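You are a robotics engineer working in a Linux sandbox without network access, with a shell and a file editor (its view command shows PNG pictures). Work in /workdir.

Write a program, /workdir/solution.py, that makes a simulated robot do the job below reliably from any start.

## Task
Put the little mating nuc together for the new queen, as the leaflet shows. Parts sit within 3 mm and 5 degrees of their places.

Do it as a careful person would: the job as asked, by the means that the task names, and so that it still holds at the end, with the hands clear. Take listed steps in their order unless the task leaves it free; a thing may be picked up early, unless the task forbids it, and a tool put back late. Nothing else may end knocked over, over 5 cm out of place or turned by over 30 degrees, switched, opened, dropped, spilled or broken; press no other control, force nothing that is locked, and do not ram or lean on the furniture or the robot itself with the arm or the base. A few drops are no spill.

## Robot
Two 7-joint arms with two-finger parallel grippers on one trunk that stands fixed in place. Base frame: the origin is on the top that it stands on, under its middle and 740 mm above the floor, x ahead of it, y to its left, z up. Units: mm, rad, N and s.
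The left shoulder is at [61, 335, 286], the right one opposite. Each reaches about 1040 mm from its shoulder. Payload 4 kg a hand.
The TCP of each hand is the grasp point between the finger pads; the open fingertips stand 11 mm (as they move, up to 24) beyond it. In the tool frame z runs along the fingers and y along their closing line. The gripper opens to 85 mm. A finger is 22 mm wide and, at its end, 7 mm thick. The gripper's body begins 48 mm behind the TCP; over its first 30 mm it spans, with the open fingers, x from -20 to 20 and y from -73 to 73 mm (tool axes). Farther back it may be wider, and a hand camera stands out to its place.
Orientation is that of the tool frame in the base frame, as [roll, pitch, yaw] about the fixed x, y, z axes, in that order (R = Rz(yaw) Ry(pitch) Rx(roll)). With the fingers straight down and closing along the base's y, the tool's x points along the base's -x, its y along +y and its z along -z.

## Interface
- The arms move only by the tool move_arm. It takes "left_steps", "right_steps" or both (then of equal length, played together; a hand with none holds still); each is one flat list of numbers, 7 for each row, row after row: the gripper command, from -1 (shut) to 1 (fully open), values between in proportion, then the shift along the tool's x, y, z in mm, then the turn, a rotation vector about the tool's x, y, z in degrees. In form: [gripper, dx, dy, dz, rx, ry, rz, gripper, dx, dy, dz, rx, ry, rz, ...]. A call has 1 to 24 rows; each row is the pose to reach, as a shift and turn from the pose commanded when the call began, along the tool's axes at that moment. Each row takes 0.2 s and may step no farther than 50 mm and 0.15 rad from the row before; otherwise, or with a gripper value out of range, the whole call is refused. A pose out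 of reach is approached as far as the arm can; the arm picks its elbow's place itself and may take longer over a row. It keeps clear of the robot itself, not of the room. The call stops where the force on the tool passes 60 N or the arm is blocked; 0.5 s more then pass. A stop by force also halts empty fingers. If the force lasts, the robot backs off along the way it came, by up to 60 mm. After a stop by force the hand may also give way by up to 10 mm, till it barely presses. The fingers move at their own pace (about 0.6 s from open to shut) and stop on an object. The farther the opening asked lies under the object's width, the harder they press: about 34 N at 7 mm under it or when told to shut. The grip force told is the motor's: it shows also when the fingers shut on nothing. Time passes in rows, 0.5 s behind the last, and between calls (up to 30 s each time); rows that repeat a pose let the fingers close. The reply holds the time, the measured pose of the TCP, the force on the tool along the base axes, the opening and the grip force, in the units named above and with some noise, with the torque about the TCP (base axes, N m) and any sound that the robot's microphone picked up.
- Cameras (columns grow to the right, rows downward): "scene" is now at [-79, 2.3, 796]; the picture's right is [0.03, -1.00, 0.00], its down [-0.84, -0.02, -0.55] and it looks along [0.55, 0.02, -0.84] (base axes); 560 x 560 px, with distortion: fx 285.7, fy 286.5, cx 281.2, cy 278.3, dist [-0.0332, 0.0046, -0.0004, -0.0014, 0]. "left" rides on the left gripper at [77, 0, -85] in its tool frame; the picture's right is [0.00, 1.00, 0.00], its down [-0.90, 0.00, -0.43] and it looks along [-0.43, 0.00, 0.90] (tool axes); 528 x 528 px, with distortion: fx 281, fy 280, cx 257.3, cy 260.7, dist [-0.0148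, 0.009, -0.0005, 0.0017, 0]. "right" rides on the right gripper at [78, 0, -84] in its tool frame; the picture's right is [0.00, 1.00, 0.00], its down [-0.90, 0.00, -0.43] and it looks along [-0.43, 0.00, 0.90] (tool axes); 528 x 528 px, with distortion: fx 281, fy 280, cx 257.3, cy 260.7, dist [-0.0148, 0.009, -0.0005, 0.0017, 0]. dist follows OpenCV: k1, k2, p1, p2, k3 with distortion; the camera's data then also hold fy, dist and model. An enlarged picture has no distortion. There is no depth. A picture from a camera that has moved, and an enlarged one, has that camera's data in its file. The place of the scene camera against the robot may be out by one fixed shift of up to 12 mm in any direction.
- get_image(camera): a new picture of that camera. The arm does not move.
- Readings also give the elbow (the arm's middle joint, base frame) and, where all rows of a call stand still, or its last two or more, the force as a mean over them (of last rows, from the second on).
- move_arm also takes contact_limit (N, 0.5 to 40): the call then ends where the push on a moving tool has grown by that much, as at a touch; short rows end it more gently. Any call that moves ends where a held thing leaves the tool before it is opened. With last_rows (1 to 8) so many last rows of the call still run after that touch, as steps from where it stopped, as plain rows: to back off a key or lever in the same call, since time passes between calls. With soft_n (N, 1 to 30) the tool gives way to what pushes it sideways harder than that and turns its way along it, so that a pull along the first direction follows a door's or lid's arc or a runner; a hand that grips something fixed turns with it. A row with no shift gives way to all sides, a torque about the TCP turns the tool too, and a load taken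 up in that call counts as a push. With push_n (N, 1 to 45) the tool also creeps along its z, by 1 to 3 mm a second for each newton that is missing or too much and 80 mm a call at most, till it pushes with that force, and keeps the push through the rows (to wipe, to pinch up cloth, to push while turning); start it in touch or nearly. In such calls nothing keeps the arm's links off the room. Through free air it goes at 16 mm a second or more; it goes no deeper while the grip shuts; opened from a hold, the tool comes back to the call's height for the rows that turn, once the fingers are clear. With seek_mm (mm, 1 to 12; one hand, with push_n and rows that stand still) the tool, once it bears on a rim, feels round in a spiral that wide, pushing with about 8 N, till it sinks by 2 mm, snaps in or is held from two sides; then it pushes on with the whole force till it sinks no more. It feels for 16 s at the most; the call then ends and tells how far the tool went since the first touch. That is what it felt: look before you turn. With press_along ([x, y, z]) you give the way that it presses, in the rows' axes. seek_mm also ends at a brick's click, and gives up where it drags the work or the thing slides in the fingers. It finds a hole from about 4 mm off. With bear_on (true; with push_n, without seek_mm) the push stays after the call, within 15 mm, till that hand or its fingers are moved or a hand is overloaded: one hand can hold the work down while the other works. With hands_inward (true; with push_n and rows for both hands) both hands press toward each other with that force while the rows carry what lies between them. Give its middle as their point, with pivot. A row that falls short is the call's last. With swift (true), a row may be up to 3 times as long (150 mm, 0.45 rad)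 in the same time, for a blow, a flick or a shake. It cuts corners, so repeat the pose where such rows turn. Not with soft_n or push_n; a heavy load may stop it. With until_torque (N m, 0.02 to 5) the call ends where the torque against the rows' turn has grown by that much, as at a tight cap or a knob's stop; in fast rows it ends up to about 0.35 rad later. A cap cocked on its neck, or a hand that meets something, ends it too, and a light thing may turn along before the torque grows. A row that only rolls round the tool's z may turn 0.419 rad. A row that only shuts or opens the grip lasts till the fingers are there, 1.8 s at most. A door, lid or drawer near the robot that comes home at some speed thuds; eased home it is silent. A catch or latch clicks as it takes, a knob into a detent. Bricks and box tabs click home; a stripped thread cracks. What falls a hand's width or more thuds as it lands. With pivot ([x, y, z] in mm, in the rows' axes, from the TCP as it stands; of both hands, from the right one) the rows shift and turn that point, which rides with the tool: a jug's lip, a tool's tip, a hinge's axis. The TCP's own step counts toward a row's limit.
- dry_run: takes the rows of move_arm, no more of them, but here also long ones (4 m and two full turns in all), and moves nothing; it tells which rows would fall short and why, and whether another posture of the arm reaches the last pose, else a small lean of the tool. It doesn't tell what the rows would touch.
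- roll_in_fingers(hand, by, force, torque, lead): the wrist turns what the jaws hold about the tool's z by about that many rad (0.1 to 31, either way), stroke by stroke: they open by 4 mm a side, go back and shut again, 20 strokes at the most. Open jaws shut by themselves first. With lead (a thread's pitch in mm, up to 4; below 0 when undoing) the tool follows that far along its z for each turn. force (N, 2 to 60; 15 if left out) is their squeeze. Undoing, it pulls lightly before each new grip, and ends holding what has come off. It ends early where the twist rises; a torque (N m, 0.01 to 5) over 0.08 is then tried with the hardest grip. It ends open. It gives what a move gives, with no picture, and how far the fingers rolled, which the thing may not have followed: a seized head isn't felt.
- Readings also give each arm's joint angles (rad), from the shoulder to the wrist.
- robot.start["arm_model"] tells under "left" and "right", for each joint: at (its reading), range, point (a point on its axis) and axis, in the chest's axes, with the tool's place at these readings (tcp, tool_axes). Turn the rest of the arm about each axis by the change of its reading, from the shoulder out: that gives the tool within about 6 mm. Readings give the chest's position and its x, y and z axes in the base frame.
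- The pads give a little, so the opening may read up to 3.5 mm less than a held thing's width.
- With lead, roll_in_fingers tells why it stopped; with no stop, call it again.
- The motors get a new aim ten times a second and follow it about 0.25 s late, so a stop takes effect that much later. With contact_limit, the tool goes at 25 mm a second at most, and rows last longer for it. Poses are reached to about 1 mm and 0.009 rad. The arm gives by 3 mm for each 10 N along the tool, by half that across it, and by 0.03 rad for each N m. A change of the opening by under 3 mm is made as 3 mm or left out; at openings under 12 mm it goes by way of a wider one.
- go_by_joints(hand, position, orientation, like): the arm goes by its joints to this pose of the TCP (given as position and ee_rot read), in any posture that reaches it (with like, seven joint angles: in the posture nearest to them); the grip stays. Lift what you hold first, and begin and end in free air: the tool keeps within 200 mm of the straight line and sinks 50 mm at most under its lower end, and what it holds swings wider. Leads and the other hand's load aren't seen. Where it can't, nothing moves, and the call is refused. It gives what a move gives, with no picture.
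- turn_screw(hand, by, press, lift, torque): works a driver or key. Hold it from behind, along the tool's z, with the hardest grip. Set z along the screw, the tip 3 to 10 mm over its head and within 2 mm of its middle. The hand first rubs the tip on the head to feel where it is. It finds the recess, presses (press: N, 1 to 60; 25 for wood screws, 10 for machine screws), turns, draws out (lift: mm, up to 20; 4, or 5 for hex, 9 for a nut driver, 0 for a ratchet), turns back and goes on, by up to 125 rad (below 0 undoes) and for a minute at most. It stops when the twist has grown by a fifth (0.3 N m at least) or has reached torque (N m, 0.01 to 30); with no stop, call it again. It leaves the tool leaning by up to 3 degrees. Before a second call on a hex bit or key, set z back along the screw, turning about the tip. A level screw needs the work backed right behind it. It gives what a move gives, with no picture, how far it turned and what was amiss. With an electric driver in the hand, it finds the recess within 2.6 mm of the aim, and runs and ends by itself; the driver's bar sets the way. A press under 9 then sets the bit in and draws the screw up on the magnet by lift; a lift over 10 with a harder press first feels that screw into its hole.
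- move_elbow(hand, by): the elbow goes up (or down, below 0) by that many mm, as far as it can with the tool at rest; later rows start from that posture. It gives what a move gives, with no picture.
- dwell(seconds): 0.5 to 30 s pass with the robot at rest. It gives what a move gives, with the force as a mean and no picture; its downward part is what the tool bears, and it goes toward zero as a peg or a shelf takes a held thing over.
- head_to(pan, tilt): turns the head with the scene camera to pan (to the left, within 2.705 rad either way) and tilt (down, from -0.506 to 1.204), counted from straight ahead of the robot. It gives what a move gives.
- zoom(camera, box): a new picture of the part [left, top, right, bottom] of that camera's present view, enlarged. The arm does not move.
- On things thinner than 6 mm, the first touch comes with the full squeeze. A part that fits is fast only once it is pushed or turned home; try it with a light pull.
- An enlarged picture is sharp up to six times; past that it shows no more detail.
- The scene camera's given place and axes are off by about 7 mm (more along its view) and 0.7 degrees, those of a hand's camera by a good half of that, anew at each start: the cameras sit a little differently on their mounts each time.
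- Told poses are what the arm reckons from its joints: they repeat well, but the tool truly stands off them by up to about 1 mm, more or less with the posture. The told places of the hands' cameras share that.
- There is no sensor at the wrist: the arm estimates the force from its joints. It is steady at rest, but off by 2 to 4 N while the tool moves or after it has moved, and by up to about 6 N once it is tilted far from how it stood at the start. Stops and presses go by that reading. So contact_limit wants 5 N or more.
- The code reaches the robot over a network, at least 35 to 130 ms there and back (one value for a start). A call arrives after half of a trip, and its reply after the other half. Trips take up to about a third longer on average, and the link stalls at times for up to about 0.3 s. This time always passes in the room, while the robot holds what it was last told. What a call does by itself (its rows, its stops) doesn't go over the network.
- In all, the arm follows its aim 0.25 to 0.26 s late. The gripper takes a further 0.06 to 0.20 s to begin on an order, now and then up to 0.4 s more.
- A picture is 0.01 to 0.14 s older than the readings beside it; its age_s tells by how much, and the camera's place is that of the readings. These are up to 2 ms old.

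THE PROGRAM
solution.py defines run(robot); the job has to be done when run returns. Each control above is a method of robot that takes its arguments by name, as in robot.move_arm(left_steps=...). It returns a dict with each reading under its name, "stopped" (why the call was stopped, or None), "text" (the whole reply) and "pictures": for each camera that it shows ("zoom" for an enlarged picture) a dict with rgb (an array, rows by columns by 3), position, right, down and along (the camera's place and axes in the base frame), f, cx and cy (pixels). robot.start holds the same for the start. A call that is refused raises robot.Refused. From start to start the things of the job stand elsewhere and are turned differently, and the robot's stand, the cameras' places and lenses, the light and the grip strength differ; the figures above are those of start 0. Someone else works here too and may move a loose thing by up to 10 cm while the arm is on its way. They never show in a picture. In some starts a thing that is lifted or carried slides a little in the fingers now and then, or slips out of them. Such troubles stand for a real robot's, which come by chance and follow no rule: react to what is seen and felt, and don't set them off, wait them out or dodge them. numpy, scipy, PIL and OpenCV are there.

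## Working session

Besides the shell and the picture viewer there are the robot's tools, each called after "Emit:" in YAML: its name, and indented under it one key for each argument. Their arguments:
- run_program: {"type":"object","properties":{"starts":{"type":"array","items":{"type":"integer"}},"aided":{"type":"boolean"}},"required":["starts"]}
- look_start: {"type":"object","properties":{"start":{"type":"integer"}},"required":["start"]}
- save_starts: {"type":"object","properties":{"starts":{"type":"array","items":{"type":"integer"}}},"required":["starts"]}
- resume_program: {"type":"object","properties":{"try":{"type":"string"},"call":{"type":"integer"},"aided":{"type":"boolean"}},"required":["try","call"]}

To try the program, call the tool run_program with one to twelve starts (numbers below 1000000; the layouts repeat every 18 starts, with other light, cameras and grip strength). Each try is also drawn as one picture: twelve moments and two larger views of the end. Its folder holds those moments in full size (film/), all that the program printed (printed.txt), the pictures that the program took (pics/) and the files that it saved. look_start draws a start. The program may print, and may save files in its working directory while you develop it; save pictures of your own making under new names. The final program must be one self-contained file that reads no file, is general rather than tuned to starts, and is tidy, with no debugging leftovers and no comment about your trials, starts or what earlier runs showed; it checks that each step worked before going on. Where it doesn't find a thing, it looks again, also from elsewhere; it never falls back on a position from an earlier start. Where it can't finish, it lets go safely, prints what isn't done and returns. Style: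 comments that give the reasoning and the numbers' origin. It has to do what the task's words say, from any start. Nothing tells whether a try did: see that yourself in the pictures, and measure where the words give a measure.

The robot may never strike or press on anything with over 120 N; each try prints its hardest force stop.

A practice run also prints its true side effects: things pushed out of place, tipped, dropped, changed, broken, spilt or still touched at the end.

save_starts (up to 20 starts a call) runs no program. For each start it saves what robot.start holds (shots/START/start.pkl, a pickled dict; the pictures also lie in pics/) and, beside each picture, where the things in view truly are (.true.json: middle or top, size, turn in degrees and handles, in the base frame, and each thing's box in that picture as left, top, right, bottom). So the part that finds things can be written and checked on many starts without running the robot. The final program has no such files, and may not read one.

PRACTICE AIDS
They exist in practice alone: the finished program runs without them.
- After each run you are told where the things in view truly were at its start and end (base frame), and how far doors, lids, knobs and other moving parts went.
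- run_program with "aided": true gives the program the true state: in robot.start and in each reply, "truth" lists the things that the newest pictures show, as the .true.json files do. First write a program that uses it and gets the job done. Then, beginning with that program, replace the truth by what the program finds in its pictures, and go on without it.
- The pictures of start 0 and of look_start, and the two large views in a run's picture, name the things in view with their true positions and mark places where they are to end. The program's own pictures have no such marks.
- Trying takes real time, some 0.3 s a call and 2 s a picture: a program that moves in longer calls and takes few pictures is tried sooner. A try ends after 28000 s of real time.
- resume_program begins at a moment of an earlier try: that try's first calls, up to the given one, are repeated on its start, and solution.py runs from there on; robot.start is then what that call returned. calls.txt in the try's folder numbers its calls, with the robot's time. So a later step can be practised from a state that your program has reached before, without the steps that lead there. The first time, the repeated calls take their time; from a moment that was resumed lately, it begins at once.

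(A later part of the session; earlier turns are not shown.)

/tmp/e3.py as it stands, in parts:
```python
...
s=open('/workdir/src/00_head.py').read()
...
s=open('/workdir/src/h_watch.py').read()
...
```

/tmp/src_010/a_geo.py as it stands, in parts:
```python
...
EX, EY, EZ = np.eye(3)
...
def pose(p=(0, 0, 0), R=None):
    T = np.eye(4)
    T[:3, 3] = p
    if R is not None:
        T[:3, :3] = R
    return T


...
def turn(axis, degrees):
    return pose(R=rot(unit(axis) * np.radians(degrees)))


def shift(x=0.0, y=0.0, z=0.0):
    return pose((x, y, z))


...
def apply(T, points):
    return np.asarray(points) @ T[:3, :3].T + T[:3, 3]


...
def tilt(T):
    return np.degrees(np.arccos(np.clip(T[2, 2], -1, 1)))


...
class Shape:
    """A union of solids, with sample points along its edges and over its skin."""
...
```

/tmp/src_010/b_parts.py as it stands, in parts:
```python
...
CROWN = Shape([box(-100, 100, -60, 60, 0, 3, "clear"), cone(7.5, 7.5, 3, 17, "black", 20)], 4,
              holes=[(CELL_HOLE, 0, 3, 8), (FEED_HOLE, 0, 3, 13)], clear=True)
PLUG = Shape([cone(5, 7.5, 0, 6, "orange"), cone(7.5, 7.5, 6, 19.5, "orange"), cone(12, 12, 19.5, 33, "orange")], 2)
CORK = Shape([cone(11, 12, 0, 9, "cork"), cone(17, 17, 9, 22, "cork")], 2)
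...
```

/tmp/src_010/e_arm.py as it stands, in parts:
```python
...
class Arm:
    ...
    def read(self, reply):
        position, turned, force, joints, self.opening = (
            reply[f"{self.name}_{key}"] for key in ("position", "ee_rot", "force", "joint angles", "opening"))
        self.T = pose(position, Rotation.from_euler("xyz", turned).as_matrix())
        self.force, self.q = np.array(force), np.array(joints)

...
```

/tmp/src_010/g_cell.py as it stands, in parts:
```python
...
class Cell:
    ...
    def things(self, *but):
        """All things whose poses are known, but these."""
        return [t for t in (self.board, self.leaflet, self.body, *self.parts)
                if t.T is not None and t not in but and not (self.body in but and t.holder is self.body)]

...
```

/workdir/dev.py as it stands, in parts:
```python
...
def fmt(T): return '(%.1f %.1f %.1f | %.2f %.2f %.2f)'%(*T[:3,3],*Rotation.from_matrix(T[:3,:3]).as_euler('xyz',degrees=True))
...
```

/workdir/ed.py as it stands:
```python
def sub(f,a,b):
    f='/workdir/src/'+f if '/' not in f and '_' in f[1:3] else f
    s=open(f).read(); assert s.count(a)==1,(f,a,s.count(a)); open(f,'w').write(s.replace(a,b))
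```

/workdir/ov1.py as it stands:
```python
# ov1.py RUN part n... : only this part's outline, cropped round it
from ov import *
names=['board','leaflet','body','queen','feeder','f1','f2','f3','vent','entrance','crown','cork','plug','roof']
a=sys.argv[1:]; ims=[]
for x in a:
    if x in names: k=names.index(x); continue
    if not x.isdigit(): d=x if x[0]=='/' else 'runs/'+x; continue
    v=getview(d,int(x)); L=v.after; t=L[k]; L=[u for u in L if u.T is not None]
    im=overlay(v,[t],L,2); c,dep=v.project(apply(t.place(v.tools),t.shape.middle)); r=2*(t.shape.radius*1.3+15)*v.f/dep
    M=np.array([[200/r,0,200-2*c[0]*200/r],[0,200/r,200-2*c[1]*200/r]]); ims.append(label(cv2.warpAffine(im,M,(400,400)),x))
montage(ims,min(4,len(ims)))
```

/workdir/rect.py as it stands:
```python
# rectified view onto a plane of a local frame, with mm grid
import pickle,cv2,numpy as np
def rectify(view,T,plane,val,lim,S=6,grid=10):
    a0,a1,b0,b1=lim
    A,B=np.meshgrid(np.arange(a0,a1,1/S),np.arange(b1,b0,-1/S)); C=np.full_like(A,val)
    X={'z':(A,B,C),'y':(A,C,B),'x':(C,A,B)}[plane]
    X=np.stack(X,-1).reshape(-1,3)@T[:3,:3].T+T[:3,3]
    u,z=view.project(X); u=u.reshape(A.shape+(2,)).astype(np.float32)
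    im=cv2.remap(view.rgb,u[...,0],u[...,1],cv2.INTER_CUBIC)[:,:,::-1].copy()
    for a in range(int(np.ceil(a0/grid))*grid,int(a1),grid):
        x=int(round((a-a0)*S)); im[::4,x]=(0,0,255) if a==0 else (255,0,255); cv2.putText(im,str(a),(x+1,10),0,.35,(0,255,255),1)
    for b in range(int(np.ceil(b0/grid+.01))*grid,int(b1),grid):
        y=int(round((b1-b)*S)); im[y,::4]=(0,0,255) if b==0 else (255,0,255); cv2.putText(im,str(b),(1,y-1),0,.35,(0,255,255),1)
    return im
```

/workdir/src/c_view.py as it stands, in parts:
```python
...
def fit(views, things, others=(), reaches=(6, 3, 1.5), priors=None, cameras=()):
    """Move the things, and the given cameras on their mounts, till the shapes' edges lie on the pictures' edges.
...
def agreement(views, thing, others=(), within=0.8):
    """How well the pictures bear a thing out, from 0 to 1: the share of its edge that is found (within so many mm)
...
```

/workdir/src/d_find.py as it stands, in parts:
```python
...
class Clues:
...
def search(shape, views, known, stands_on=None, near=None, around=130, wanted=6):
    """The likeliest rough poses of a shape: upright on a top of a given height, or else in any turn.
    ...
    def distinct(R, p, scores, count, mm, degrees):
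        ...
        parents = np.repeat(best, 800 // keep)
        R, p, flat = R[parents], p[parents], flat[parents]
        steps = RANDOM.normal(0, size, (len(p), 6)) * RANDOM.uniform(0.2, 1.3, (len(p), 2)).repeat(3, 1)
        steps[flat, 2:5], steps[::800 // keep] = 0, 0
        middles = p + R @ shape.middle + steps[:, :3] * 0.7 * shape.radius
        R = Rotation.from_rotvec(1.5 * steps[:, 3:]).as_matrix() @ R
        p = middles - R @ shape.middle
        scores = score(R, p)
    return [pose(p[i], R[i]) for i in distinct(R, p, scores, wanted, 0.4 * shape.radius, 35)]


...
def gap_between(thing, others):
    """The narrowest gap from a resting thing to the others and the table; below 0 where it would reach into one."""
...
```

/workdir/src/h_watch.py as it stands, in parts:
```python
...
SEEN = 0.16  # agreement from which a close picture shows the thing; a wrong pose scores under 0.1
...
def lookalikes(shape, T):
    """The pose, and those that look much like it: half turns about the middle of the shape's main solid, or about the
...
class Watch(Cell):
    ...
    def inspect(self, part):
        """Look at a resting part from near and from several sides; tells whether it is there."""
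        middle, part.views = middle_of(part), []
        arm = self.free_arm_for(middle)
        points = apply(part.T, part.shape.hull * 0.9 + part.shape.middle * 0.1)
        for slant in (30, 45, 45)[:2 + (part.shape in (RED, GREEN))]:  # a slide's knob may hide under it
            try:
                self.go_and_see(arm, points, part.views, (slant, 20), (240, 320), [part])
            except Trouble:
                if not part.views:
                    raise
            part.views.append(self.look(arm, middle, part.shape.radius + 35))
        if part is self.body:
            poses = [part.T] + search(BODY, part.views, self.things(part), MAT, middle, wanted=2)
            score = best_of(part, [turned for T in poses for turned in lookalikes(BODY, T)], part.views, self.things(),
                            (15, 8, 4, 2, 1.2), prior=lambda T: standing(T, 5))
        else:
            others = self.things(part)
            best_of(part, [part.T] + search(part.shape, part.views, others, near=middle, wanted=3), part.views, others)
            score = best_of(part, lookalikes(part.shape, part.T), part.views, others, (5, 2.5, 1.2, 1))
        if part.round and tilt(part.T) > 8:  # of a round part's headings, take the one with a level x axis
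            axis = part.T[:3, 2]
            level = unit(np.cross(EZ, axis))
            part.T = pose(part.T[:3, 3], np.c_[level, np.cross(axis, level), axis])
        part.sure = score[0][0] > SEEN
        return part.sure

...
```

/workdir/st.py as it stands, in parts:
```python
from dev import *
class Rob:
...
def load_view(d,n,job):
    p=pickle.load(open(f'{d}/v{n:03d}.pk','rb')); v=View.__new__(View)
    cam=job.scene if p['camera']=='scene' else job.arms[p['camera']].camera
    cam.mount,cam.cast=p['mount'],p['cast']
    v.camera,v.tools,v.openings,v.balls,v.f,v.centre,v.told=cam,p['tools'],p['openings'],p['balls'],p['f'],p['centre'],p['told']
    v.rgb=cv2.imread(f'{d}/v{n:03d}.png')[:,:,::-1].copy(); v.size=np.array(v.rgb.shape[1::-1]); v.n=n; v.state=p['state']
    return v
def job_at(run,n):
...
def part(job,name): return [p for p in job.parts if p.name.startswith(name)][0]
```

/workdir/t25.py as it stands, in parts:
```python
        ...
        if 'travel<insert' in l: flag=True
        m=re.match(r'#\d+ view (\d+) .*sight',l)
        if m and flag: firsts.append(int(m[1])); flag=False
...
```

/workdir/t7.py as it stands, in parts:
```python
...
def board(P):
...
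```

```bash
cd /workdir; export OMP_NUM_THREADS=1 OPENBLAS_NUM_THREADS=1; cat > ri.py <<'E'
# replay every inspection of a part in stored runs: ri.py name RUN...
from st import *
import re
name=sys.argv[1]; ims=[]
for run in sys.argv[2:]:
    log=open(f'runs/{run}/log.txt').read()
    for m in re.finditer(r'((?:#\d+ view \d+ \w+ inspect.*\n(?:#\d+ t.*\n)*)+) +best (%s[a-z ]*?) inspect\S* (.*)\n +best .*? inspect\S* ([\d. ]+)(\(.*)'%name,log):
        ns=[int(x) for x in re.findall(r'view (\d+)',m[1])]
        job,v=job_at(run,ns[0]); p=part(job,name); it=iter(ns)
        k=[job.board,job.leaflet,job.body,*job.parts].index(p); p.T=v.state[k][0]
        job.go_and_see=job.park=lambda *a,**k:None; job.look=lambda *a:load_view(job.d,next(it),job)
        t=time.process_time(); job.inspect(p)
        print(run,ns,'old',m[4][:5],m[5],'new %.2f'%agreement(p.views,p,job.things()),fmt(p.T),'tilt %.0f'%tilt(p.T),'%.0fs'%(time.process_time()-t),flush=True)
E
(python ri.py crown 010_start38 010_start30 010_start27 010_start36 010_start43 > /tmp/a.txt 2>&1 & (python ri.py cork 010_start{19,27,28,33,36,38,40,43}; python ri.py cell 010_start{19,27,28,33,35,36,38,40,41,43}) > /tmp/b.txt 2>&1; wait); cat /tmp/a.txt /tmp/b.txt
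```

```text
010_start38 [89, 90] old 0.36  (731.3 194.7 18.9|-0.5 1.3 -135.1) new 0.80 (702.9 166.2 19.2 | 0.03 0.01 45.03) tilt 0 2s
010_start30 [94, 95] old 0.73  (551.2 384.0 23.5|-179.8 -0.2 91.5) new 0.33 (550.4 407.9 21.0 | -0.29 0.67 -88.39) tilt 1 1s
010_start30 [103, 104] old 0.66  (550.4 383.6 22.3|-179.9 -0.1 91.4) new 0.81 (550.4 383.8 19.4 | 0.07 -0.05 91.37) tilt 0 1s
010_start30 [105, 106] old 0.72  (551.0 383.8 23.0|-179.6 -0.3 91.5) new 0.76 (550.9 384.1 20.1 | 0.39 -0.23 91.51) tilt 0 1s
010_start30 [107, 108] old 0.66  (551.1 384.3 22.8|-179.9 -0.1 91.4) new 0.73 (551.1 384.3 22.8 | -179.91 -0.08 91.40) tilt 180 1s
010_start30 [116, 117] old 0.42  (549.8 423.2 18.9|-0.4 -0.7 -88.4) new 0.42 (549.8 423.2 18.9 | -0.43 -0.66 -88.38) tilt 1 1s
010_start27 [158, 159] old 0.40  (537.6 355.8 18.9|-178.8 4.5 91.5) new 0.13 (557.0 384.5 11.0 | -4.08 -0.05 -90.13) tilt 4 1s
010_start27 [167, 168] old 0.68  (536.9 339.0 20.3|179.4 4.3 91.4) new 0.83 (537.3 338.6 17.6 | -0.02 4.20 91.39) tilt 4 1s
010_start27 [169, 170] old 0.53  (537.4 337.8 20.8|-180.0 3.8 91.5) new 0.79 (537.4 337.8 20.8 | -179.98 3.84 91.48) tilt 176 1s
010_start27 [171, 172] old 0.59  (537.2 338.5 20.9|180.0 4.2 91.3) new 0.86 (537.2 338.5 20.9 | 179.99 4.25 91.29) tilt 176 1s
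010_start27 [180, 181] old 0.03  (413.4 -227.8 14.5|-1.9 -0.4 25.4) new 0.13 (373.1 -221.3 5.7 | 2.52 -2.78 89.73) tilt 4 1s
010_start27 [182, 183] old 0.06  (390.0 -214.6 29.8|-179.8 -5.7 -42.2) new 0.06 (418.3 -215.5 14.5 | 3.16 -1.69 -4.20) tilt 4 2s
010_start27 [191, 192] old 0.84  (537.5 338.1 17.9|-0.1 4.3 91.4) new 0.85 (537.5 338.1 17.9 | -0.09 4.28 91.42) tilt 4 1s
010_start36 [104, 105] old 0.84  (721.2 137.2 19.4|-0.1 0.2 19.5) new 0.84 (721.2 137.2 19.4 | -0.10 0.19 19.53) tilt 0 1s
010_start43 [119, 120] old 0.73  (553.2 277.8 19.0|-0.2 -0.5 90.0) new 0.73 (553.2 277.8 19.0 | -0.16 -0.48 89.98) tilt 1 1s
010_start19 [239, 240] old 0.51  (586.8 55.5 115.1|-31.9 -30.6 19.3) new 0.79 (577.6 61.0 111.0 | 0.47 0.66 -4.61) tilt 1 3s
010_start36 [123, 124] old 0.03  (715.3 -20.3 25.6|-110.0 -46.6 173.3) new 0.14 (720.0 -34.7 23.6 | 110.91 -0.00 -135.00) tilt 111 3s
010_start36 [125, 126] old 0.04  (783.3 26.5 4.5|45.4 -0.5 -76.2) new 0.12 (774.4 22.5 22.2 | 117.55 -0.00 -134.94) tilt 118 2s
010_start36 [134, 135] old 0.11  (480.0 264.4 33.6|135.6 8.7 160.0) new 0.08 (489.9 272.0 13.2 | 40.25 -0.00 -72.45) tilt 40 2s
010_start36 [136, 137] old 0.11  (482.2 274.9 35.2|165.3 -37.3 -105.9) new 0.14 (473.0 263.8 29.7 | 117.02 0.00 137.76) tilt 117 2s
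010_start36 [145, 146] old 0.05  (810.8 69.4 24.6|151.3 -29.5 -41.9) new 0.13 (817.9 57.6 18.6 | 103.84 -0.00 -135.21) tilt 104 2s
010_start36 [147, 148] old 0.12  (750.7 9.1 25.2|133.2 -17.4 -150.7) new 0.19 (789.2 32.5 19.6 | 110.67 -0.00 -134.91) tilt 111 2s
010_start36 [156, 157] old 0.11  (551.2 344.7 35.8|168.4 -10.5 -123.9) new 0.18 (547.4 352.0 29.2 | 100.55 -0.00 46.58) tilt 101 3s
010_start36 [158, 159] old 0.13  (471.9 263.7 26.6|-106.9 -16.6 -40.0) new 0.17 (466.5 269.1 24.8 | 91.05 -0.00 34.46) tilt 91 2s
010_start36 [167, 168] old 0.11  (485.3 268.3 8.1|-47.1 4.1 68.2) new 0.09 (488.3 268.5 6.8 | 51.33 0.00 -128.15) tilt 51 2s
010_start36 [169, 170] old 0.09  (544.5 344.8 7.2|11.3 -17.6 35.2) new 0.16 (542.9 348.4 30.3 | 87.42 0.00 33.95) tilt 87 2s
010_start36 [178, 179] old 0.00  (474.4 -297.0 8.2|75.7 32.0 -117.6) new 0.02 (447.8 -302.6 6.3 | 40.26 0.00 138.16) tilt 40 2s
no q for right
010_start36 [180, 181] old 0.00  (778.4 14.6 19.3|-150.0 -13.8 -3.5) new 0.06 (795.6 37.7 9.9 | 62.18 -0.00 -49.76) tilt 62 2s
010_start36 [189, 190] old 0.08  (501.2 298.6 25.1|155.0 18.8 -45.9) new 0.10 (529.2 320.3 6.4 | 44.79 0.00 -99.67) tilt 45 2s
010_start36 [191, 192] old 0.06  (538.3 324.5 40.7|-160.6 24.0 -0.4) new 0.12 (510.8 320.9 25.7 | 101.79 -0.00 40.39) tilt 102 2s
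010_start38 [438, 439] old 0.73  (597.4 95.2 8.3|-0.4 0.7 -59.5) new 0.73 (597.4 95.2 8.3 | 0.38 -0.68 120.47) tilt 1 2s
010_start27 [203, 204] old 0.53  (520.4 167.7 9.3|-0.4 0.2 44.2) new 0.53 (520.1 168.2 9.4 | -0.26 -0.27 174.28) tilt 0 3s
010_start35 [118, 119] old 0.38  (398.5 18.1 91.5|0.5 0.6 74.5) new 0.52 (398.5 17.8 91.4 | 0.24 1.28 62.31) tilt 1 2s
010_start43 [141, 142] old 0.43  (416.8 -18.2 91.7|0.6 -0.1 107.6) new 0.54 (417.0 -18.3 91.7 | -0.03 0.27 29.29) tilt 0 2s
```

```bash
cd /workdir; export OMP_NUM_THREADS=1 OPENBLAS_NUM_THREADS=1; python - <<'E'
from ed import sub
sub('b_parts.py','''PLUG = Shape(''','''KNOB = Shape(CROWN.solids[1:], 1.5)
PLUG = Shape(''')
sub('d_find.py','''    return [pose(p[i], R[i]) for i in distinct(R, p, scores, wanted, 0.4 * shape.radius, 35)]
''','''    poses = [pose(p[i], R[i]) for i in distinct(R, p, scores, wanted, 0.4 * shape.radius, 35)]
    if shape is CROWN:  # its black knob is easier to find than the clear sheet
        poses += [pose(apply(T, KNOB.middle)) @ turn(EZ, degrees) @ pose(-KNOB.middle)
                  for T in search(KNOB, views, known, near=near, around=around + 60, wanted=2)
                  for degrees in range(0, 360, 15)]
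    return poses
''')
E
sed -i 's/p.T=v.state\[k\]\[0\]$/p.T=v.state[k][0]\n        if name=="crown" and tilt(p.T)>90: p.T=p.T@turn(EX,180)@shift(30,5)@turn(EZ,180)/' ri.py
python ri.py crown 010_start38 010_start30 010_start27 010_start36 010_start43 2>&1 | cut -c1-170 &
python - <<'E'
import glob,re,collections,numpy as np
D=collections.defaultdict(list)
for f in sorted(glob.glob('runs/0[01][09]_*/log.txt')):
    for m in re.finditer(r'best .*? inspect.*\n +best (.*?) inspect\S* (\d\.\d\d)',open(f).read()): D[m[1]].append(m[2][1:])
for k in D: print(k,' '.join(sorted(D[k])[:60]))
E
wait
```

```text
vent slide .53 .57 .58 .59 .59 .60 .63 .63 .64 .65 .65 .65 .65 .66 .66 .66 .67 .68 .69 .69 .69 .70 .70 .70 .71 .72 .73 .74 .74 .76
entrance slide .02 .02 .03 .04 .04 .06 .06 .06 .06 .06 .07 .07 .08 .09 .09 .09 .09 .10 .11 .12 .14 .36 .58 .59 .59 .63 .63 .64 .66 .67 .68 .69 .69 .73 .74 .74 .75 .75 .75 .76 .76 .77 .79 .80 .83 .84
comb frame .32 .36 .42 .46 .50 .51 .52 .52 .53 .53 .54 .54 .55 .55 .55 .55 .62
feeder .47 .52 .53 .53 .54 .54 .55 .62 .64 .67
cell plug .38 .43 .45 .53 .53 .62
roof .48 .52 .53 .61 .62
queen excluder .25 .30 .31 .34 .37 .37 .39 .39 .40 .41 .41 .45 .45 .46 .47 .48 .48 .52 .59
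cork .00 .00 .03 .04 .05 .06 .08 .09 .11 .11 .11 .11 .12 .13 .48 .48 .51 .73
crown board .03 .06 .36 .40 .42 .53 .59 .66 .66 .68 .72 .73 .73 .84 .84
010_start38 [89, 90] old 0.36  (731.3 194.7 18.9|-0.5 1.3 -135.1) new 0.80 (702.9 166.2 19.2 | 0.02 0.01 45.03) tilt 0 6s
010_start30 [94, 95] old 0.73  (551.2 384.0 23.5|-179.8 -0.2 91.5) new 0.77 (551.1 384.1 20.5 | 0.24 -0.15 91.51) tilt 0 5s
010_start30 [103, 104] old 0.66  (550.4 383.6 22.3|-179.9 -0.1 91.4) new 0.81 (550.4 383.8 19.4 | 0.07 -0.05 91.37) tilt 0 5s
010_start30 [105, 106] old 0.72  (551.0 383.8 23.0|-179.6 -0.3 91.5) new 0.76 (550.9 384.1 20.1 | 0.39 -0.23 91.51) tilt 0 6s
010_start30 [107, 108] old 0.66  (551.1 384.3 22.8|-179.9 -0.1 91.4) new 0.75 (551.1 384.3 19.9 | 0.05 -0.16 91.40) tilt 0 5s
010_start30 [116, 117] old 0.42  (549.8 423.2 18.9|-0.4 -0.7 -88.4) new 0.76 (550.8 383.5 19.3 | 0.25 -0.09 91.37) tilt 0 7s
010_start27 [158, 159] old 0.40  (537.6 355.8 18.9|-178.8 4.5 91.5) new 0.79 (537.4 338.2 17.9 | 0.12 4.35 91.40) tilt 4 5s
010_start27 [167, 168] old 0.68  (536.9 339.0 20.3|179.4 4.3 91.4) new 0.83 (537.3 338.6 17.6 | -0.02 4.20 91.39) tilt 4 5s
010_start27 [169, 170] old 0.53  (537.4 337.8 20.8|-180.0 3.8 91.5) new 0.81 (537.5 338.3 18.3 | 0.33 4.31 91.43) tilt 4 5s
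010_start27 [171, 172] old 0.59  (537.2 338.5 20.9|180.0 4.2 91.3) new 0.83 (537.2 338.4 17.8 | 0.05 4.28 91.27) tilt 4 5s
010_start27 [180, 181] old 0.03  (413.4 -227.8 14.5|-1.9 -0.4 25.4) new 0.09 (373.2 -252.3 9.4 | -2.68 -0.18 89.68) tilt 3 6s
010_start27 [182, 183] old 0.06  (390.0 -214.6 29.8|-179.8 -5.7 -42.2) new 0.27 (373.6 -221.9 7.0 | -0.33 0.18 -90.36) tilt 0 4s
010_start27 [191, 192] old 0.84  (537.5 338.1 17.9|-0.1 4.3 91.4) new 0.56 (537.5 338.1 17.8 | 0.09 -4.36 -88.55) tilt 4 4s
010_start36 [104, 105] old 0.84  (721.2 137.2 19.4|-0.1 0.2 19.5) new 0.84 (721.2 137.2 19.4 | -0.10 0.19 19.53) tilt 0 4s
010_start43 [119, 120] old 0.73  (553.2 277.8 19.0|-0.2 -0.5 90.0) new 0.73 (553.2 277.8 19.0 | -0.16 -0.49 89.98) tilt 1 5s
```

```bash
cd /workdir; export OMP_NUM_THREADS=1 OPENBLAS_NUM_THREADS=1; cat > q3.py <<'E'
from st import *
job,v=job_at('010_start27',191); p=part(job,'crown'); vs=[load_view(job.d,n,job) for n in (191,192)]; T=p.T; print(fmt(T))
for T0 in lookalikes(CROWN,T):
    p.T=T0; fit(vs,[p],job.things(p),(5,2.5,1.2,1)); print(fmt(p.T),'%.2f'%agreement(vs,p,job.things()),'%.1f'%gap_between(p,job.things(p)),[(getattr(o,'name','b'),round(float(gap_between(p,[o])),1)) for o in job.things(p)][:3])
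E
python q3.py
```

```text
(537.5 338.1 17.9 | -0.09 4.28 91.42)
(537.5 338.1 17.9 | -0.09 4.28 91.42) 0.85 1.2 [('b', 1.2), ('b', 10.3), ('nuc body', 10.3)]
(537.5 338.1 17.8 | 0.09 -4.36 -88.55) 0.56 1.2 [('b', 1.2), ('b', 10.1), ('nuc body', 10.1)]
(536.5 377.9 14.8 | 0.06 -4.32 -88.57) 0.43 -1.1 [('b', -1.1), ('b', 7.2), ('nuc body', 7.2)]
```

```bash
cd /workdir; export OMP_NUM_THREADS=1 OPENBLAS_NUM_THREADS=1; cat > q3.py <<'E'
exec(open('dev.py').read()); exec(open('st.py').read().replace('from dev import *',''))
_b=best_of
def best_of(*a,**k):
    r=_b(*a,**k); print([('%.2f'%s,fmt(T)) for s,T in r[:3]]); return r
for rep in range(3):
    job,v=job_at('010_start27',191); p=part(job,'crown'); it=iter((191,192)); p.T=v.state[10][0]
    job.go_and_see=job.park=lambda *a,**k:None; job.look=lambda *a:load_view(job.d,next(it),job)
    job.inspect(p)
E
python q3.py
```

```text
[('0.84', '(537.5 338.1 17.9 | -0.09 4.28 91.42)'), ('0.84', '(537.5 338.1 17.9 | -0.09 4.28 91.42)'), ('0.84', '(537.5 338.1 17.9 | -0.09 4.28 91.42)')]
[('0.84', '(537.5 338.1 17.9 | -0.09 4.28 91.42)'), ('0.56', '(537.5 338.1 17.8 | 0.09 -4.36 -88.55)'), ('0.43', '(536.5 377.9 14.8 | 0.06 -4.32 -88.57)')]
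[('0.84', '(537.5 338.1 17.9 | -0.09 4.28 91.42)'), ('0.23', '(538.4 302.5 20.5 | 0.20 -4.23 -88.60)'), ('0.06', '(557.2 375.0 1.1 | -6.67 0.13 89.85)')]
[('0.84', '(537.5 338.1 17.9 | -0.09 4.28 91.42)'), ('0.56', '(537.5 338.1 17.8 | 0.09 -4.36 -88.55)'), ('0.43', '(536.5 377.9 14.8 | 0.06 -4.32 -88.57)')]
[('0.84', '(537.5 338.1 17.9 | -0.09 4.28 91.42)'), ('0.75', '(538.1 338.2 16.9 | -0.28 3.48 92.05)'), ('0.43', '(536.5 377.9 14.8 | 0.06 -4.33 -88.56)')]
[('0.84', '(537.5 338.1 17.9 | -0.09 4.28 91.42)'), ('0.56', '(537.5 338.1 17.8 | 0.09 -4.36 -88.55)'), ('0.43', '(536.5 377.9 14.8 | 0.06 -4.32 -88.57)')]
```

```bash
cd /workdir; export OMP_NUM_THREADS=1 OPENBLAS_NUM_THREADS=1; python - <<'E'
from ed import sub
sub('h_watch.py','''            score = best_of(part, lookalikes(part.shape, part.T), part.views, others, (5, 2.5, 1.2, 1))
''','''            for _ in range(2):  # the true pose may be two such turns away
                score = best_of(part, lookalikes(part.shape, part.T), part.views, others, (5, 2.5, 1.2, 1))
''')
sub('h_watch.py','''        part.sure = score[0][0] > SEEN
''','''        # Bare wood passes more easily for a small round part, and the bare mat for the clear board.
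        part.sure = score[0][0] > SEEN * (2 if part.round or part.shape.clear else 1.2)
''')
E
for r in 27 28 33 36 38 40 43; do echo == $r; python lg.py 010_start$r | grep -v "[0-9] $" | cut -c1-120 | head -30; done 2>&1 | grep -v "comb frame is not where"| head -120
```

```text
== 27
0 queen excluder t 85 94 entries 0 'the queen excluder has left the fingers'
1 queen excluder t 96 119 entries 0 'the right hand got no proper grip on the queen excluder'
2 queen excluder t 121 179 entries 0 'the right hand got no proper grip on the queen excluder'
3 queen excluder t 181 198 entries 0 'there is no place to lay the queen excluder down'
4 queen excluder t ? ? entries 0 'there is no place to lay the queen excluder down'
5 queen excluder t ? ? entries 0 'there is no place to lay the queen excluder down'
6 queen excluder t 223 223 entries 0 'there is no place to lay the queen excluder down'
7 feeder t 226 226 entries 0 'there is no room for the fingers at the feeder'
11 comb frame t 286 291 entries 0 'there is no room for the fingers at the comb frame'
22 comb frame t 803 865 entries 0 'the comb frame has left the fingers'
24 entrance slide t 956 1004 entries 0 'the entrance slide has left the fingers'
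26 crown board t 1091 1102 entries 0 'the crown board has left the fingers'
27 crown board t 1104 1117 entries 0 'there is no way to take the crown board and put it in'
28 crown board t 1122 1159 entries 0 'there is no way to take the crown board and put it in'
29 crown board t 1172 1181 entries 0 'there is no way to take the crown board and put it in'
30 crown board t 1184 1188 entries 0 'there is no way to take the crown board and put it in'
31 crown board t 1191 1238 entries 0 'the crown board is nowhere to be seen'
33 cork t 1335 1348 entries 0 'the cork has left the fingers'
== 28
2 comb frame t 151 164 entries 0 'the comb frame has left the fingers'
5 comb frame t 223 264 entries 0 'the comb frame is nowhere to be seen'
6 comb frame t 269 301 entries 0 'the comb frame is nowhere to be seen'
7 comb frame t 307 340 entries 0 'the comb frame is nowhere to be seen'
8 comb frame t 345 377 entries 0 'the comb frame is nowhere to be seen'
9 comb frame t 383 415 entries 0 'the comb frame is nowhere to be seen'
10 comb frame t 420 452 entries 0 'the comb frame is nowhere to be seen'
12 entrance slide t 488 527 entries 0 'the entrance slide has left the fingers'
17 roof t 696 707 entries 0 'the roof has left the fingers'
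== 33
0 queen excluder t 94 177 entries 22 'the queen excluder has left the fingers'
6 vent slide t 338 352 entries 0 'the vent slide has left the fingers'
7 entrance slide t 353 385 entries 0 'the entrance slide has left the fingers'
9 entrance slide t 469 554 entries 0 'the entrance slide is nowhere to be seen'
10 entrance slide t 559 640 entries 0 'the entrance slide is nowhere to be seen'
11 entrance slide t 643 721 entries 0 'the entrance slide is nowhere to be seen'
12 entrance slide t 725 784 entries 0 'the entrance slide is nowhere to be seen'
13 entrance slide t 790 852 entries 0 'the entrance slide is nowhere to be seen'
14 entrance slide t 858 923 entries 0 'the entrance slide is nowhere to be seen'
18 roof t 1070 1080 entries 0 'the roof has left the fingers'
== 36
1 feeder t 119 131 entries 0 'the feeder has left the fingers'
8 crown board t 478 489 entries 0 'the crown board has left the fingers'
10 cork t 544 555 entries 0 'the cork has left the fingers'
12 cork t 582 679 entries 0 'the cork is nowhere to be seen'
13 cork t 684 744 entries 0 'the cork is nowhere to be seen'
14 cork t 748 810 entries 0 'the cork is nowhere to be seen'
15 cork t 814 867 entries 0 'the cork is nowhere to be seen'
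16 cork t 872 920 entries 0 'the cork is nowhere to be seen'
17 cork t 925 982 entries 0 'the cork is nowhere to be seen'
== 38
2 comb frame t 143 157 entries 0 'the comb frame has left the fingers'
8 crown board t 437 447 entries 0 'the crown board has left the fingers'
9 crown board t 449 573 entries 20 'the crown board does not go in'
10 crown board t 575 700 entries 22 'the crown board does not go in'
11 crown board t 704 714 entries 0 'there is no place to lay the crown board down'
12 crown board t 739 845 entries 22 'the crown board does not go in'
13 crown board t 849 859 entries 0 'there is no place to lay the crown board down'
14 crown board t 882 996 entries 22 'the crown board does not go in'
15 cork t 1000 1130 entries 31 'the cork does not go in'
16 cork t 1141 1290 entries 31 'the cork does not go in'
17 cork t 1301 1434 entries 33 'the cork does not go in'
== 40
0 queen excluder t 93 109 entries 0 'the queen excluder has left the fingers'
1 queen excluder t 114 131 entries 0 'there is no way to take the queen excluder and put it in'
2 queen excluder t 143 179 entries 0 'there is no way to take the queen excluder and put it in'
3 queen excluder t 189 213 entries 0 'the right hand got no proper grip on the queen excluder'
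4 queen excluder t 214 237 entries 0 'the right hand got no proper grip on the queen excluder'
5 queen excluder t 239 302 entries 0 'the right hand got no proper grip on the queen excluder'
6 queen excluder t 303 319 entries 0 'there is no way to take the queen excluder and put it in'
7 feeder t 323 333 entries 0 'the feeder has left the fingers'
8 feeder t 337 369 entries 0 'the left hand got no proper grip on the feeder'
14 entrance slide t 662 690 entries 0 'the entrance slide has left the fingers'
15 entrance slide t 692 727 entries 0 'the entrance slide is nowhere to be seen'
16 entrance slide t 733 794 entries 0 'the entrance slide is nowhere to be seen'
17 entrance slide t 798 836 entries 0 'the entrance slide is nowhere to be seen'
18 entrance slide t 840 897 entries 0 'the entrance slide is nowhere to be seen'
19 entrance slide t 901 960 entries 0 'the entrance slide is nowhere to be seen'
20 entrance slide t 964 985 entries 0 'the entrance slide is nowhere to be seen'
== 43
3 comb frame t 194 200 entries 0 'the comb frame has left the fingers'
6 vent slide t 303 363 entries 0 'the vent slide has left the fingers'
7 entrance slide t 367 387 entries 0 'the entrance slide has left the fingers'
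8 vent slide t 388 425 entries 0 'the right hand has no way to the vent slide'
10 vent slide t 523 572 entries 0 'the right hand has no way to the vent slide'
11 vent slide t ? ? entries 0 'the right hand has no way to the vent slide'
12 vent slide t ? ? entries 0 'the right hand has no way to the vent slide'
13 vent slide t 604 656 entries 0 'the right hand has no way to the vent slide'
14 vent slide t ? ? entries 0 'the right hand has no way to the vent slide'
15 crown board t 680 691 entries 0 'the crown board has left the fingers'
18 cell plug t 768 789 entries 2 'the cell plug may not sit right'
20 roof t 801 805 entries 0 'the left hand got no proper grip on the roof'
```

```bash
cd /workdir; export OMP_NUM_THREADS=1 OPENBLAS_NUM_THREADS=1; grep -n "drops" runs/010_start33/printed.txt;  python lg.py 010_start33 0-0 70 | cut -c1-210 | tail -62
```

```text
1:drops {'roof': 4, 'vent slide': 3, 'entrance slide': 5}

queen excluder
== plan queen excluder left w 12 28 cost 0.0 (0.0 0.0 101.5|180.0 0.0 -90.0) lean 2 0.3s
#31 t99 l travel n=17 err [ 1.1 -0.1 1.6] 0.21 F [0. 0.3 1. ] o28.1  v10l 0.61 d1.7 (274.6 -275.4 8.3|0.2 2.1 44.9) inbody (336.6 179.1 -0.6|0.1 2.1 -167.5)
#33 t100 l close_on n=2 err [-0.6 0.2 -0.3] 0.33 F [-0.4 0.5 0.8] o28.1 
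#34 t102 l feel_to n=5 err [ 0.2 -0.5 -0.2] 0.00 F [0. 0.3 2.3] o28.1 
#35 t103 l jaws n=1 err [-0.3 0. -0.1] 0.00 F [-0.3 0.2 2. ] o12.1 
#36 t105 l feel_to n=4 err [-0.2 0.4 0.2] 0.00 F [-0.2 0.1 -0.3] o12.1 
#37 t105 l travel n=1 err [ 0.2 -0.4 -0.2] 0.00 F [-0.3 0.1 -0.6] o12.1  v11l 0.46 d0.2 slid (-0.2 0.0 -0.3|-0.0 0.1 0.1) inbody (336.9 179.7 24.2|0.1 2.0 -167.3)
#39 t110 l travel n=12 err [ 1. -0.6 -0.6] 0.46 F [-0.9 0.9 0.9] o12.1  v12l 0.36 d0.1 slid (-0.2 0.1 -0.2|-0.0 0.1 0.1) inbody (26.1 0.7 129.3|0.2 0.2 179.7) |b 0.56 d0.8
#41 t112 l feel_to<lower n=5 err [-0.4 0.7 0.4] 0.13 F [0.7 1.3 1.5] o12.1  v13l v14l 0.40 d0.1 slid (-0.1 0.2 -0.2|-0.0 0.1 0.1) inbody (26.2 -0.6 106.3|0.1 0.3 179.6) |b 0.56 d0.5
#44 t114 l feel_to<lower n=2 err [0.9 0.2 0.2] 0.00 F [0.1 1.3 1.4] o12.1 
#45 t116 l feel_to<lower n=5 err [-0.6 -0.3 -0.7] 0.13 F [0.4 0.9 2.7] o12.1  v15l 0.34 d0.1 slid (-0.2 0.1 -0.2|-0.0 0.1 0.1) inbody (26.6 -0.3 90.4|0.3 0.2 179.7) |b 0.55 d0.5
#47 t118 l feel_to<lower n=6 err [ 0.1 -0. 0.1] 0.00 F [0.4 0.2 2.2] o12.1  v16l 0.33 d0.0 slid (-0.2 0.1 -0.2|-0.0 0.1 0.1) inbody (26.0 0.1 74.1|0.2 0.2 179.7) |b 0.50 d0.2
#49 t122 l feel_to<lower n=12 err [ 0.5 -0.3 1.5] 0.18 F [-0.1 0.4 5.2] o12.1 
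 ENTRY queen excluder False (0.2 -0.8 4.5|0.1 0.2 -0.3)
#50 t124 l rise_to n=10 err [-0.6 0.7 -1.4] 0.17 F [0.1 0. 0.7] o12.1  v17l 0.36 d0.0 slid (-0.2 0.1 -0.2|-0.0 0.1 0.1) inbody (26.3 -0.5 110.6|0.2 0.2 179.7) |b 0.56 d0.2
#52 t126 l feel_to<lower n=2 err [ 0.5 -0.5 0.4] 0.11 F [-0.3 0.5 1.6] o12.1  v18l v19l 0.40 d0.1 slid (-0.1 0.2 -0.2|0.0 0.1 0.1) inbody (26.0 0.9 106.3|0.1 0.2 179.7) |b 0.56 d0.3
#55 t128 l feel_to<lower n=1 err [-0.5 0. -0. ] 0.00 F [-1.2 0.9 1.7] o12.1 
#56 t129 l feel_to<lower n=5 err [-0.2 -0.1 -0.4] 0.11 F [0. 0.7 0.9] o12.1  v20l 0.34 d0.1 slid (-0.2 0.1 -0.2|-0.0 0.1 0.1) inbody (26.3 -0.3 90.6|0.3 0.2 179.7) |b 0.55 d0.3
#58 t131 l feel_to<lower n=6 err [0.2 0. 0. ] 0.00 F [-0.4 0.5 1.7] o12.1  v21l 0.33 d0.0 slid (-0.2 0.1 -0.2|-0.0 0.1 0.1) inbody (25.9 0.1 74.0|0.2 0.2 179.7) |b 0.51 d0.4
#60 t135 l feel_to<lower n=12 err [ 0.3 -0.2 1.4] 0.11 F [-1. 1.6 5.4] o12.1 
#61 t136 l feel_to<lower n=6 err [ 0.5 -0.4 9.4] 0.00 F [-0.5 0.9 2.1] o12.1 STOP 3
 ENTRY queen excluder False (0.2 -0.5 4.4|0.1 0.2 -0.3)
#62 t139 l rise_to n=10 err [-0.9 0.4 0. ] 0.00 F [ 0.2 1.4 -0.2] o12.1  v22l v23r |b 0.63 d2.5 0.35 d0.1 JOINT slid (-0.2 0.2 -0.2|-0.0 0.1 0.1) inbody (26.6 -0.5 111.9|0.3 0.3 179.7)
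#66 t144 l feel_to<lower n=2 err [ 0.4 -0.1 -0.4] 0.00 F [1.1 0.7 1.2] o12.1  v24l v25l v26r |b 0.60 d2.6 0.39 d0.1 JOINT slid (-0.1 0.2 -0.1|-0.0 0.1 0.1) inbody (26.0 0.4 105.6|0.2 0.2 179.7)
#70 t147 l feel_to<lower n=5 err [-0.4 0.5 0.5] 0.00 F [ 1.9 -0.4 1.8] o12.1  v27l v28r |b 0.58 d2.6 0.33 d0.1 JOINT slid (-0.1 0.1 -0.2|0.0 0.1 0.1) inbody (26.1 -0.6 91.7|0.3 0.3 179.6)
#73 t150 l feel_to<lower n=6 err [ 0.2 -0.5 -0.8] 0.00 F [ 0.1 -0.2 2.4] o12.1  v29l v30r |b 0.55 d2.4 0.32 d0.0 JOINT slid (-0.2 0.2 -0.2|0.0 0.1 0.1) inbody (26.2 0.5 73.2|0.3 0.2 179.6)
#76 t155 l feel_to<lower n=12 err [ 0.6 -0.2 1.4] 0.00 F [-1.3 1.8 5.2] o12.1 
#77 t156 l feel_to<lower n=6 err [ 0.3 -0.5 9.4] 0.23 F [-0.8 0.6 3.1] o12.1 STOP 4
 ENTRY queen excluder False (0.3 -0.6 4.4|0.3 -0.0 -0.4)
#78 t159 l rise_to n=10 err [-1.1 0.8 0.8] 0.00 F [0. 0.6 0.7] o12.1  v31l v32r |b 0.62 d2.4 0.34 d0.1 JOINT slid (-0.2 0.2 -0.2|-0.0 0.1 0.1) inbody (26.6 -0.8 112.6|0.3 0.0 179.7)
#81 t162 l feel_to<lower n=2 err [ 0.3 -0.3 -0.7] 0.00 F [1.1 0.9 1.7] o12.1  v33l v34l v35r |b 0.62 d2.3 0.38 d0.1 JOINT slid (-0.2 0.2 -0.1|-0.0 0.1 0.1) inbody (26.7 0.3 104.8|0.3 0.0 179.7)
#85 t165 l feel_to<lower n=1 err [0.6 0.9 0. ] 0.00 F [1. 0.5 1.7] o12.1 
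#86 t167 l feel_to<lower n=5 err [-0.4 -0.2 -0.2] 0.00 F [0.2 0.5 2.1] o12.1  v36l v37r |b 0.57 d2.6 0.33 d0.1 JOINT slid (-0.2 0.1 -0.2|-0.0 0.1 0.1) inbody (27.8 -0.0 91.4|0.3 0.1 179.7)
#89 t170 l feel_to<lower n=6 err [ 0.2 -0.4 0. ] 0.13 F [0.7 0.4 1.9] o12.1  v38l v39r |b 0.57 d2.0 0.32 d0.1 JOINT slid (-0.2 0.1 -0.2|0.0 0.1 0.1) inbody (26.3 0.4 74.0|0.3 -0.1 179.7)
#92 t174 l feel_to<lower n=12 err [0.4 0.1 1.6] 0.21 F [1.1 2.2 5.2] o12.1 
 ENTRY queen excluder False (-0.3 -0.4 4.6|0.2 -0.2 -0.1)
#93 t177 l rise_to n=10 err [-0.7 0.3 -1.1] 0.27 F [-0.7 0.6 0. ] o0.0 STOP exc
!!!! Trouble('the queen excluder has left the fingers')
```

```bash
cd /workdir; export OMP_NUM_THREADS=1 OPENBLAS_NUM_THREADS=1; python lg.py 010_start33 1-2 22 | cut -c1-210; grep "track nuc body" runs/010_start33/log.txt | head -3; grep -h "ENTRY queen" runs/0{08,09,10}_*/log.txt | awk '{print $4,$7}' | cut -d'|' -f1 | tr '\n' ';'; ls runs/010_start33 | grep -v "^[vs][0-9]"; python ov.py 010_start33 15 16 28 30
```

```text
queen excluder v40l v41l
 best queen excluder spot 0.49 0.25 0.23 0.23 0.22 0.21 0.00 (445.6 44.5 22.8|0.1 -5.0 32.4) v42l v43l
 best queen excluder inspect 0.40 0.14 0.08 0.02 (440.2 41.1 20.7|0.1 -0.5 32.3)
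 best queen excluder inspect 0.41 0.41 0.23 0.22 (440.2 41.1 20.7|-0.1 0.5 -147.7) |b 0.27 d2.2

feeder
== plan feeder left w 12 28 cost 0.0 (0.0 0.0 83.5|180.0 0.0 180.0) lean 0 0.1s
#105 t207 l travel n=8 err [-0.5 -0.2 1.4] 0.31 F [0.1 0.7 1.9] o28.1  v44l 0.52 d1.1 (178.8 -71.1 8.9|-0.1 -0.2 35.6) inbody (306.5 -47.3 -1.2|-0.0 -0.3 -177.0)
#107 t208 l close_on n=3 err [-0.3 -0.1 -0.6] 0.20 F [1.6 0. 1.2] o28.1 
#108 t210 l feel_to n=5 err [ 0.8 -0.1 0.4] 0.11 F [ 0.6 -0.8 1.8] o28.1 
#109 t211 l jaws n=1 err [ 0. 0.7 -0.2] 0.00 F [ 0.3 -1.1 1.4] o12.1 
#110 t212 l feel_to n=4 err [ 0.1 -0.6 -0.1] 0.07 F [ 0.2 -0.9 -1.1] o12.1 
#111 t213 l travel n=1 err [-0.2 0.1 -0.2] 0.00 F [-0.4 -0.6 -2. ] o12.1  v45l 0.56 d0.4 slid (0.8 0.0 0.1|-0.0 -0.2 0.0) inbody (306.3 -47.6 23.7|0.1 -0.5 -177.2)
#113 t217 l travel n=10 err [-0.6 -0.1 -0. ] 0.48 F [0.5 0.8 0. ] o12.1  v46l 0.59 d0.1 slid (0.8 0.0 0.1|0.0 -0.1 0.1) inbody (63.3 0.1 130.0|-0.2 -0.2 -179.7) |b 0.40 d1.9
#115 t220 l feel_to<lower n=5 err [ 0.2 -0.1 0.9] 0.33 F [ 0.1 0.3 -0.3] o12.1  v47l v48l 0.62 d0.1 slid (0.8 0.0 0.1|-0.0 -0.2 0.1) inbody (63.2 -0.1 106.9|0.2 0.1 179.7) |b 0.42 d0.6
#118 t222 l feel_to<lower n=7 err [-0.2 0.5 -0.4] 0.00 F [ 0.8 1.1 -1.1] o12.1  v49l 0.50 d0.3 slid (0.7 0.0 0.0|-0.0 -0.3 0.0) inbody (62.8 -0.5 85.7|0.2 0.1 179.8) |b 0.50 d0.5
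#120 t226 l feel_to<lower n=15 err [-0.1 -0. -0.3] 0.17 F [-0.5 -0.3 0.2] o12.1 
#121 t228 l feel_to<lower n=6 err [ 0.5 -0.6 5.5] 0.17 F [-0.7 -0.2 1.1] o12.1 STOP 6 v50l 0.23 d0.3 slid (0.9 0.0 0.1|-0.0 -0.2 0.0) inbody (63.0 0.9 12.5|0.2 0.1 179.9)
 ENTRY feeder (0.1 -0.9 0.5|0.2 0.1 -0.1)
#123 t230 l jaws<let_go n=1 err [-0.2 1.1 -0.2] 0.16 F [-0.4 -0.2 1.1] o17.6 
#124 t232 l let_go n=4 err [-0.1 -1. 0.2] 0.24 F [0.4 0.9 0.8] o85.0  v51l |b 0.46 d0.3 0.41 d1.3 (410.6 21.7 20.7|0.2 -0.1 31.9) inbody (62.4 0.4 11.3|0.2 -0.1 179.6)
   track nuc body 0.56 d0.8 (462.0 55.9 9.1|-0.1 -0.0 -147.6) 
   track nuc body 0.56 d0.5 (461.9 55.5 9.1|-0.0 -0.1 -147.6) 
   track nuc body 0.55 d0.5 (461.9 55.9 8.9|-0.1 -0.1 -147.6) 
True -1.3;True -0.6;True -1.6;True -0.5;True -0.8;True -0.9;True -0.9;True -0.7;True -1.3;True -1.3;True -1.6;True -1.4;True -1.0;False 4.5;False 4.4;False 4.4;False 4.6;True -0.4;True -1.4;True -1.3;True -0.7;True -1.1;calls.txt
film
film.png
leaflet.png
log.txt
moves.pk
pics
printed.txt
solution.py
survey.pk
```

View /workdir/m.png

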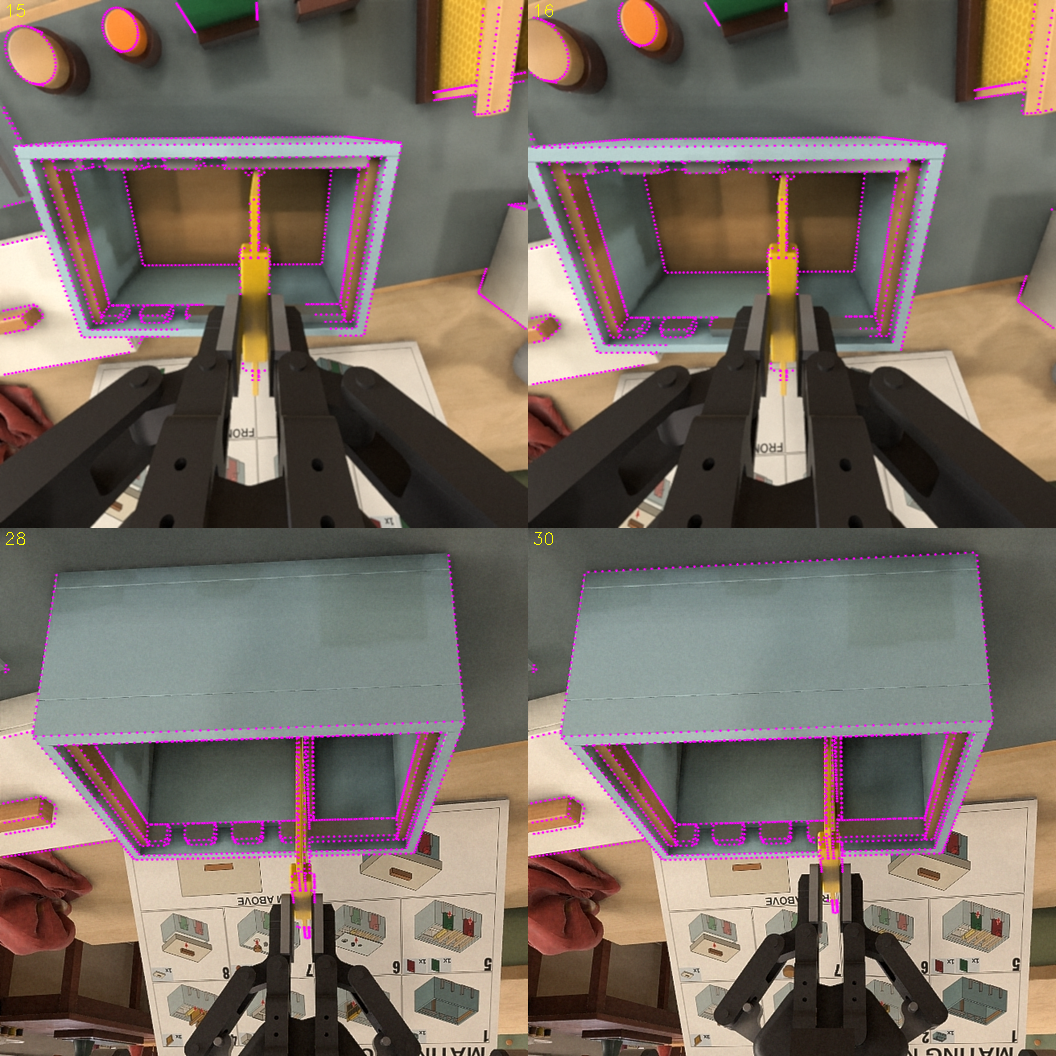

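```bash
cd /workdir; export OMP_NUM_THREADS=1 OPENBLAS_NUM_THREADS=1; cat > q3.py <<'E'
from st import *
for ns in ((11,),(12,),(13,14),(15,),(16,),(22,),(23,),(29,),(30,)):
    job,v=job_at('010_start33',ns[-1]); p=part(job,'queen'); vs=[load_view(job.d,n,job) for n in ns]; T=p.T; out=[]
    for dz in (-2,0,2,4,5,6,8):
        p.T=shift(z=dz)@T; a=agreement(vs,p,job.things())
        fit(vs,[p],job.things(p),(1.5,1),{p:(p.T,[0.7,.3,.7,.004,.005,.004])})
        out.append('%.2f/%.2f'%(a,agreement(vs,p,job.things())))
    print(ns,*out)
E
python q3.py; python ov1.py queen 010_start33 11 12 14 16
```

```text
(11,) 0.44/0.45 0.46/0.46 0.43/0.44 0.38/0.39 0.36/0.36 0.34/0.34 0.32/0.32
(12,) 0.35/0.35 0.36/0.36 0.39/0.40 0.43/0.44 0.45/0.45 0.43/0.42 0.40/0.39
(13, 14) 0.38/0.38 0.40/0.40 0.44/0.45 0.46/0.47 0.47/0.47 0.45/0.46 0.41/0.43
(15,) 0.33/0.33 0.34/0.34 0.37/0.37 0.40/0.41 0.41/0.41 0.41/0.40 0.36/0.37
(16,) 0.33/0.32 0.33/0.34 0.36/0.36 0.40/0.39 0.40/0.39 0.40/0.39 0.34/0.35
(22,) 0.33/0.33 0.35/0.35 0.37/0.37 0.40/0.43 0.42/0.42 0.41/0.43 0.37/0.37
(23,) 0.10/0.11 0.10/0.11 0.09/0.11 0.09/0.10 0.09/0.10 0.09/0.10 0.08/0.09
(29,) 0.31/0.31 0.32/0.32 0.35/0.35 0.37/0.38 0.38/0.39 0.37/0.39 0.32/0.32
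(30,) 0.10/0.11 0.11/0.12 0.11/0.14 0.11/0.15 0.12/0.16 0.12/0.15 0.10/0.11
```

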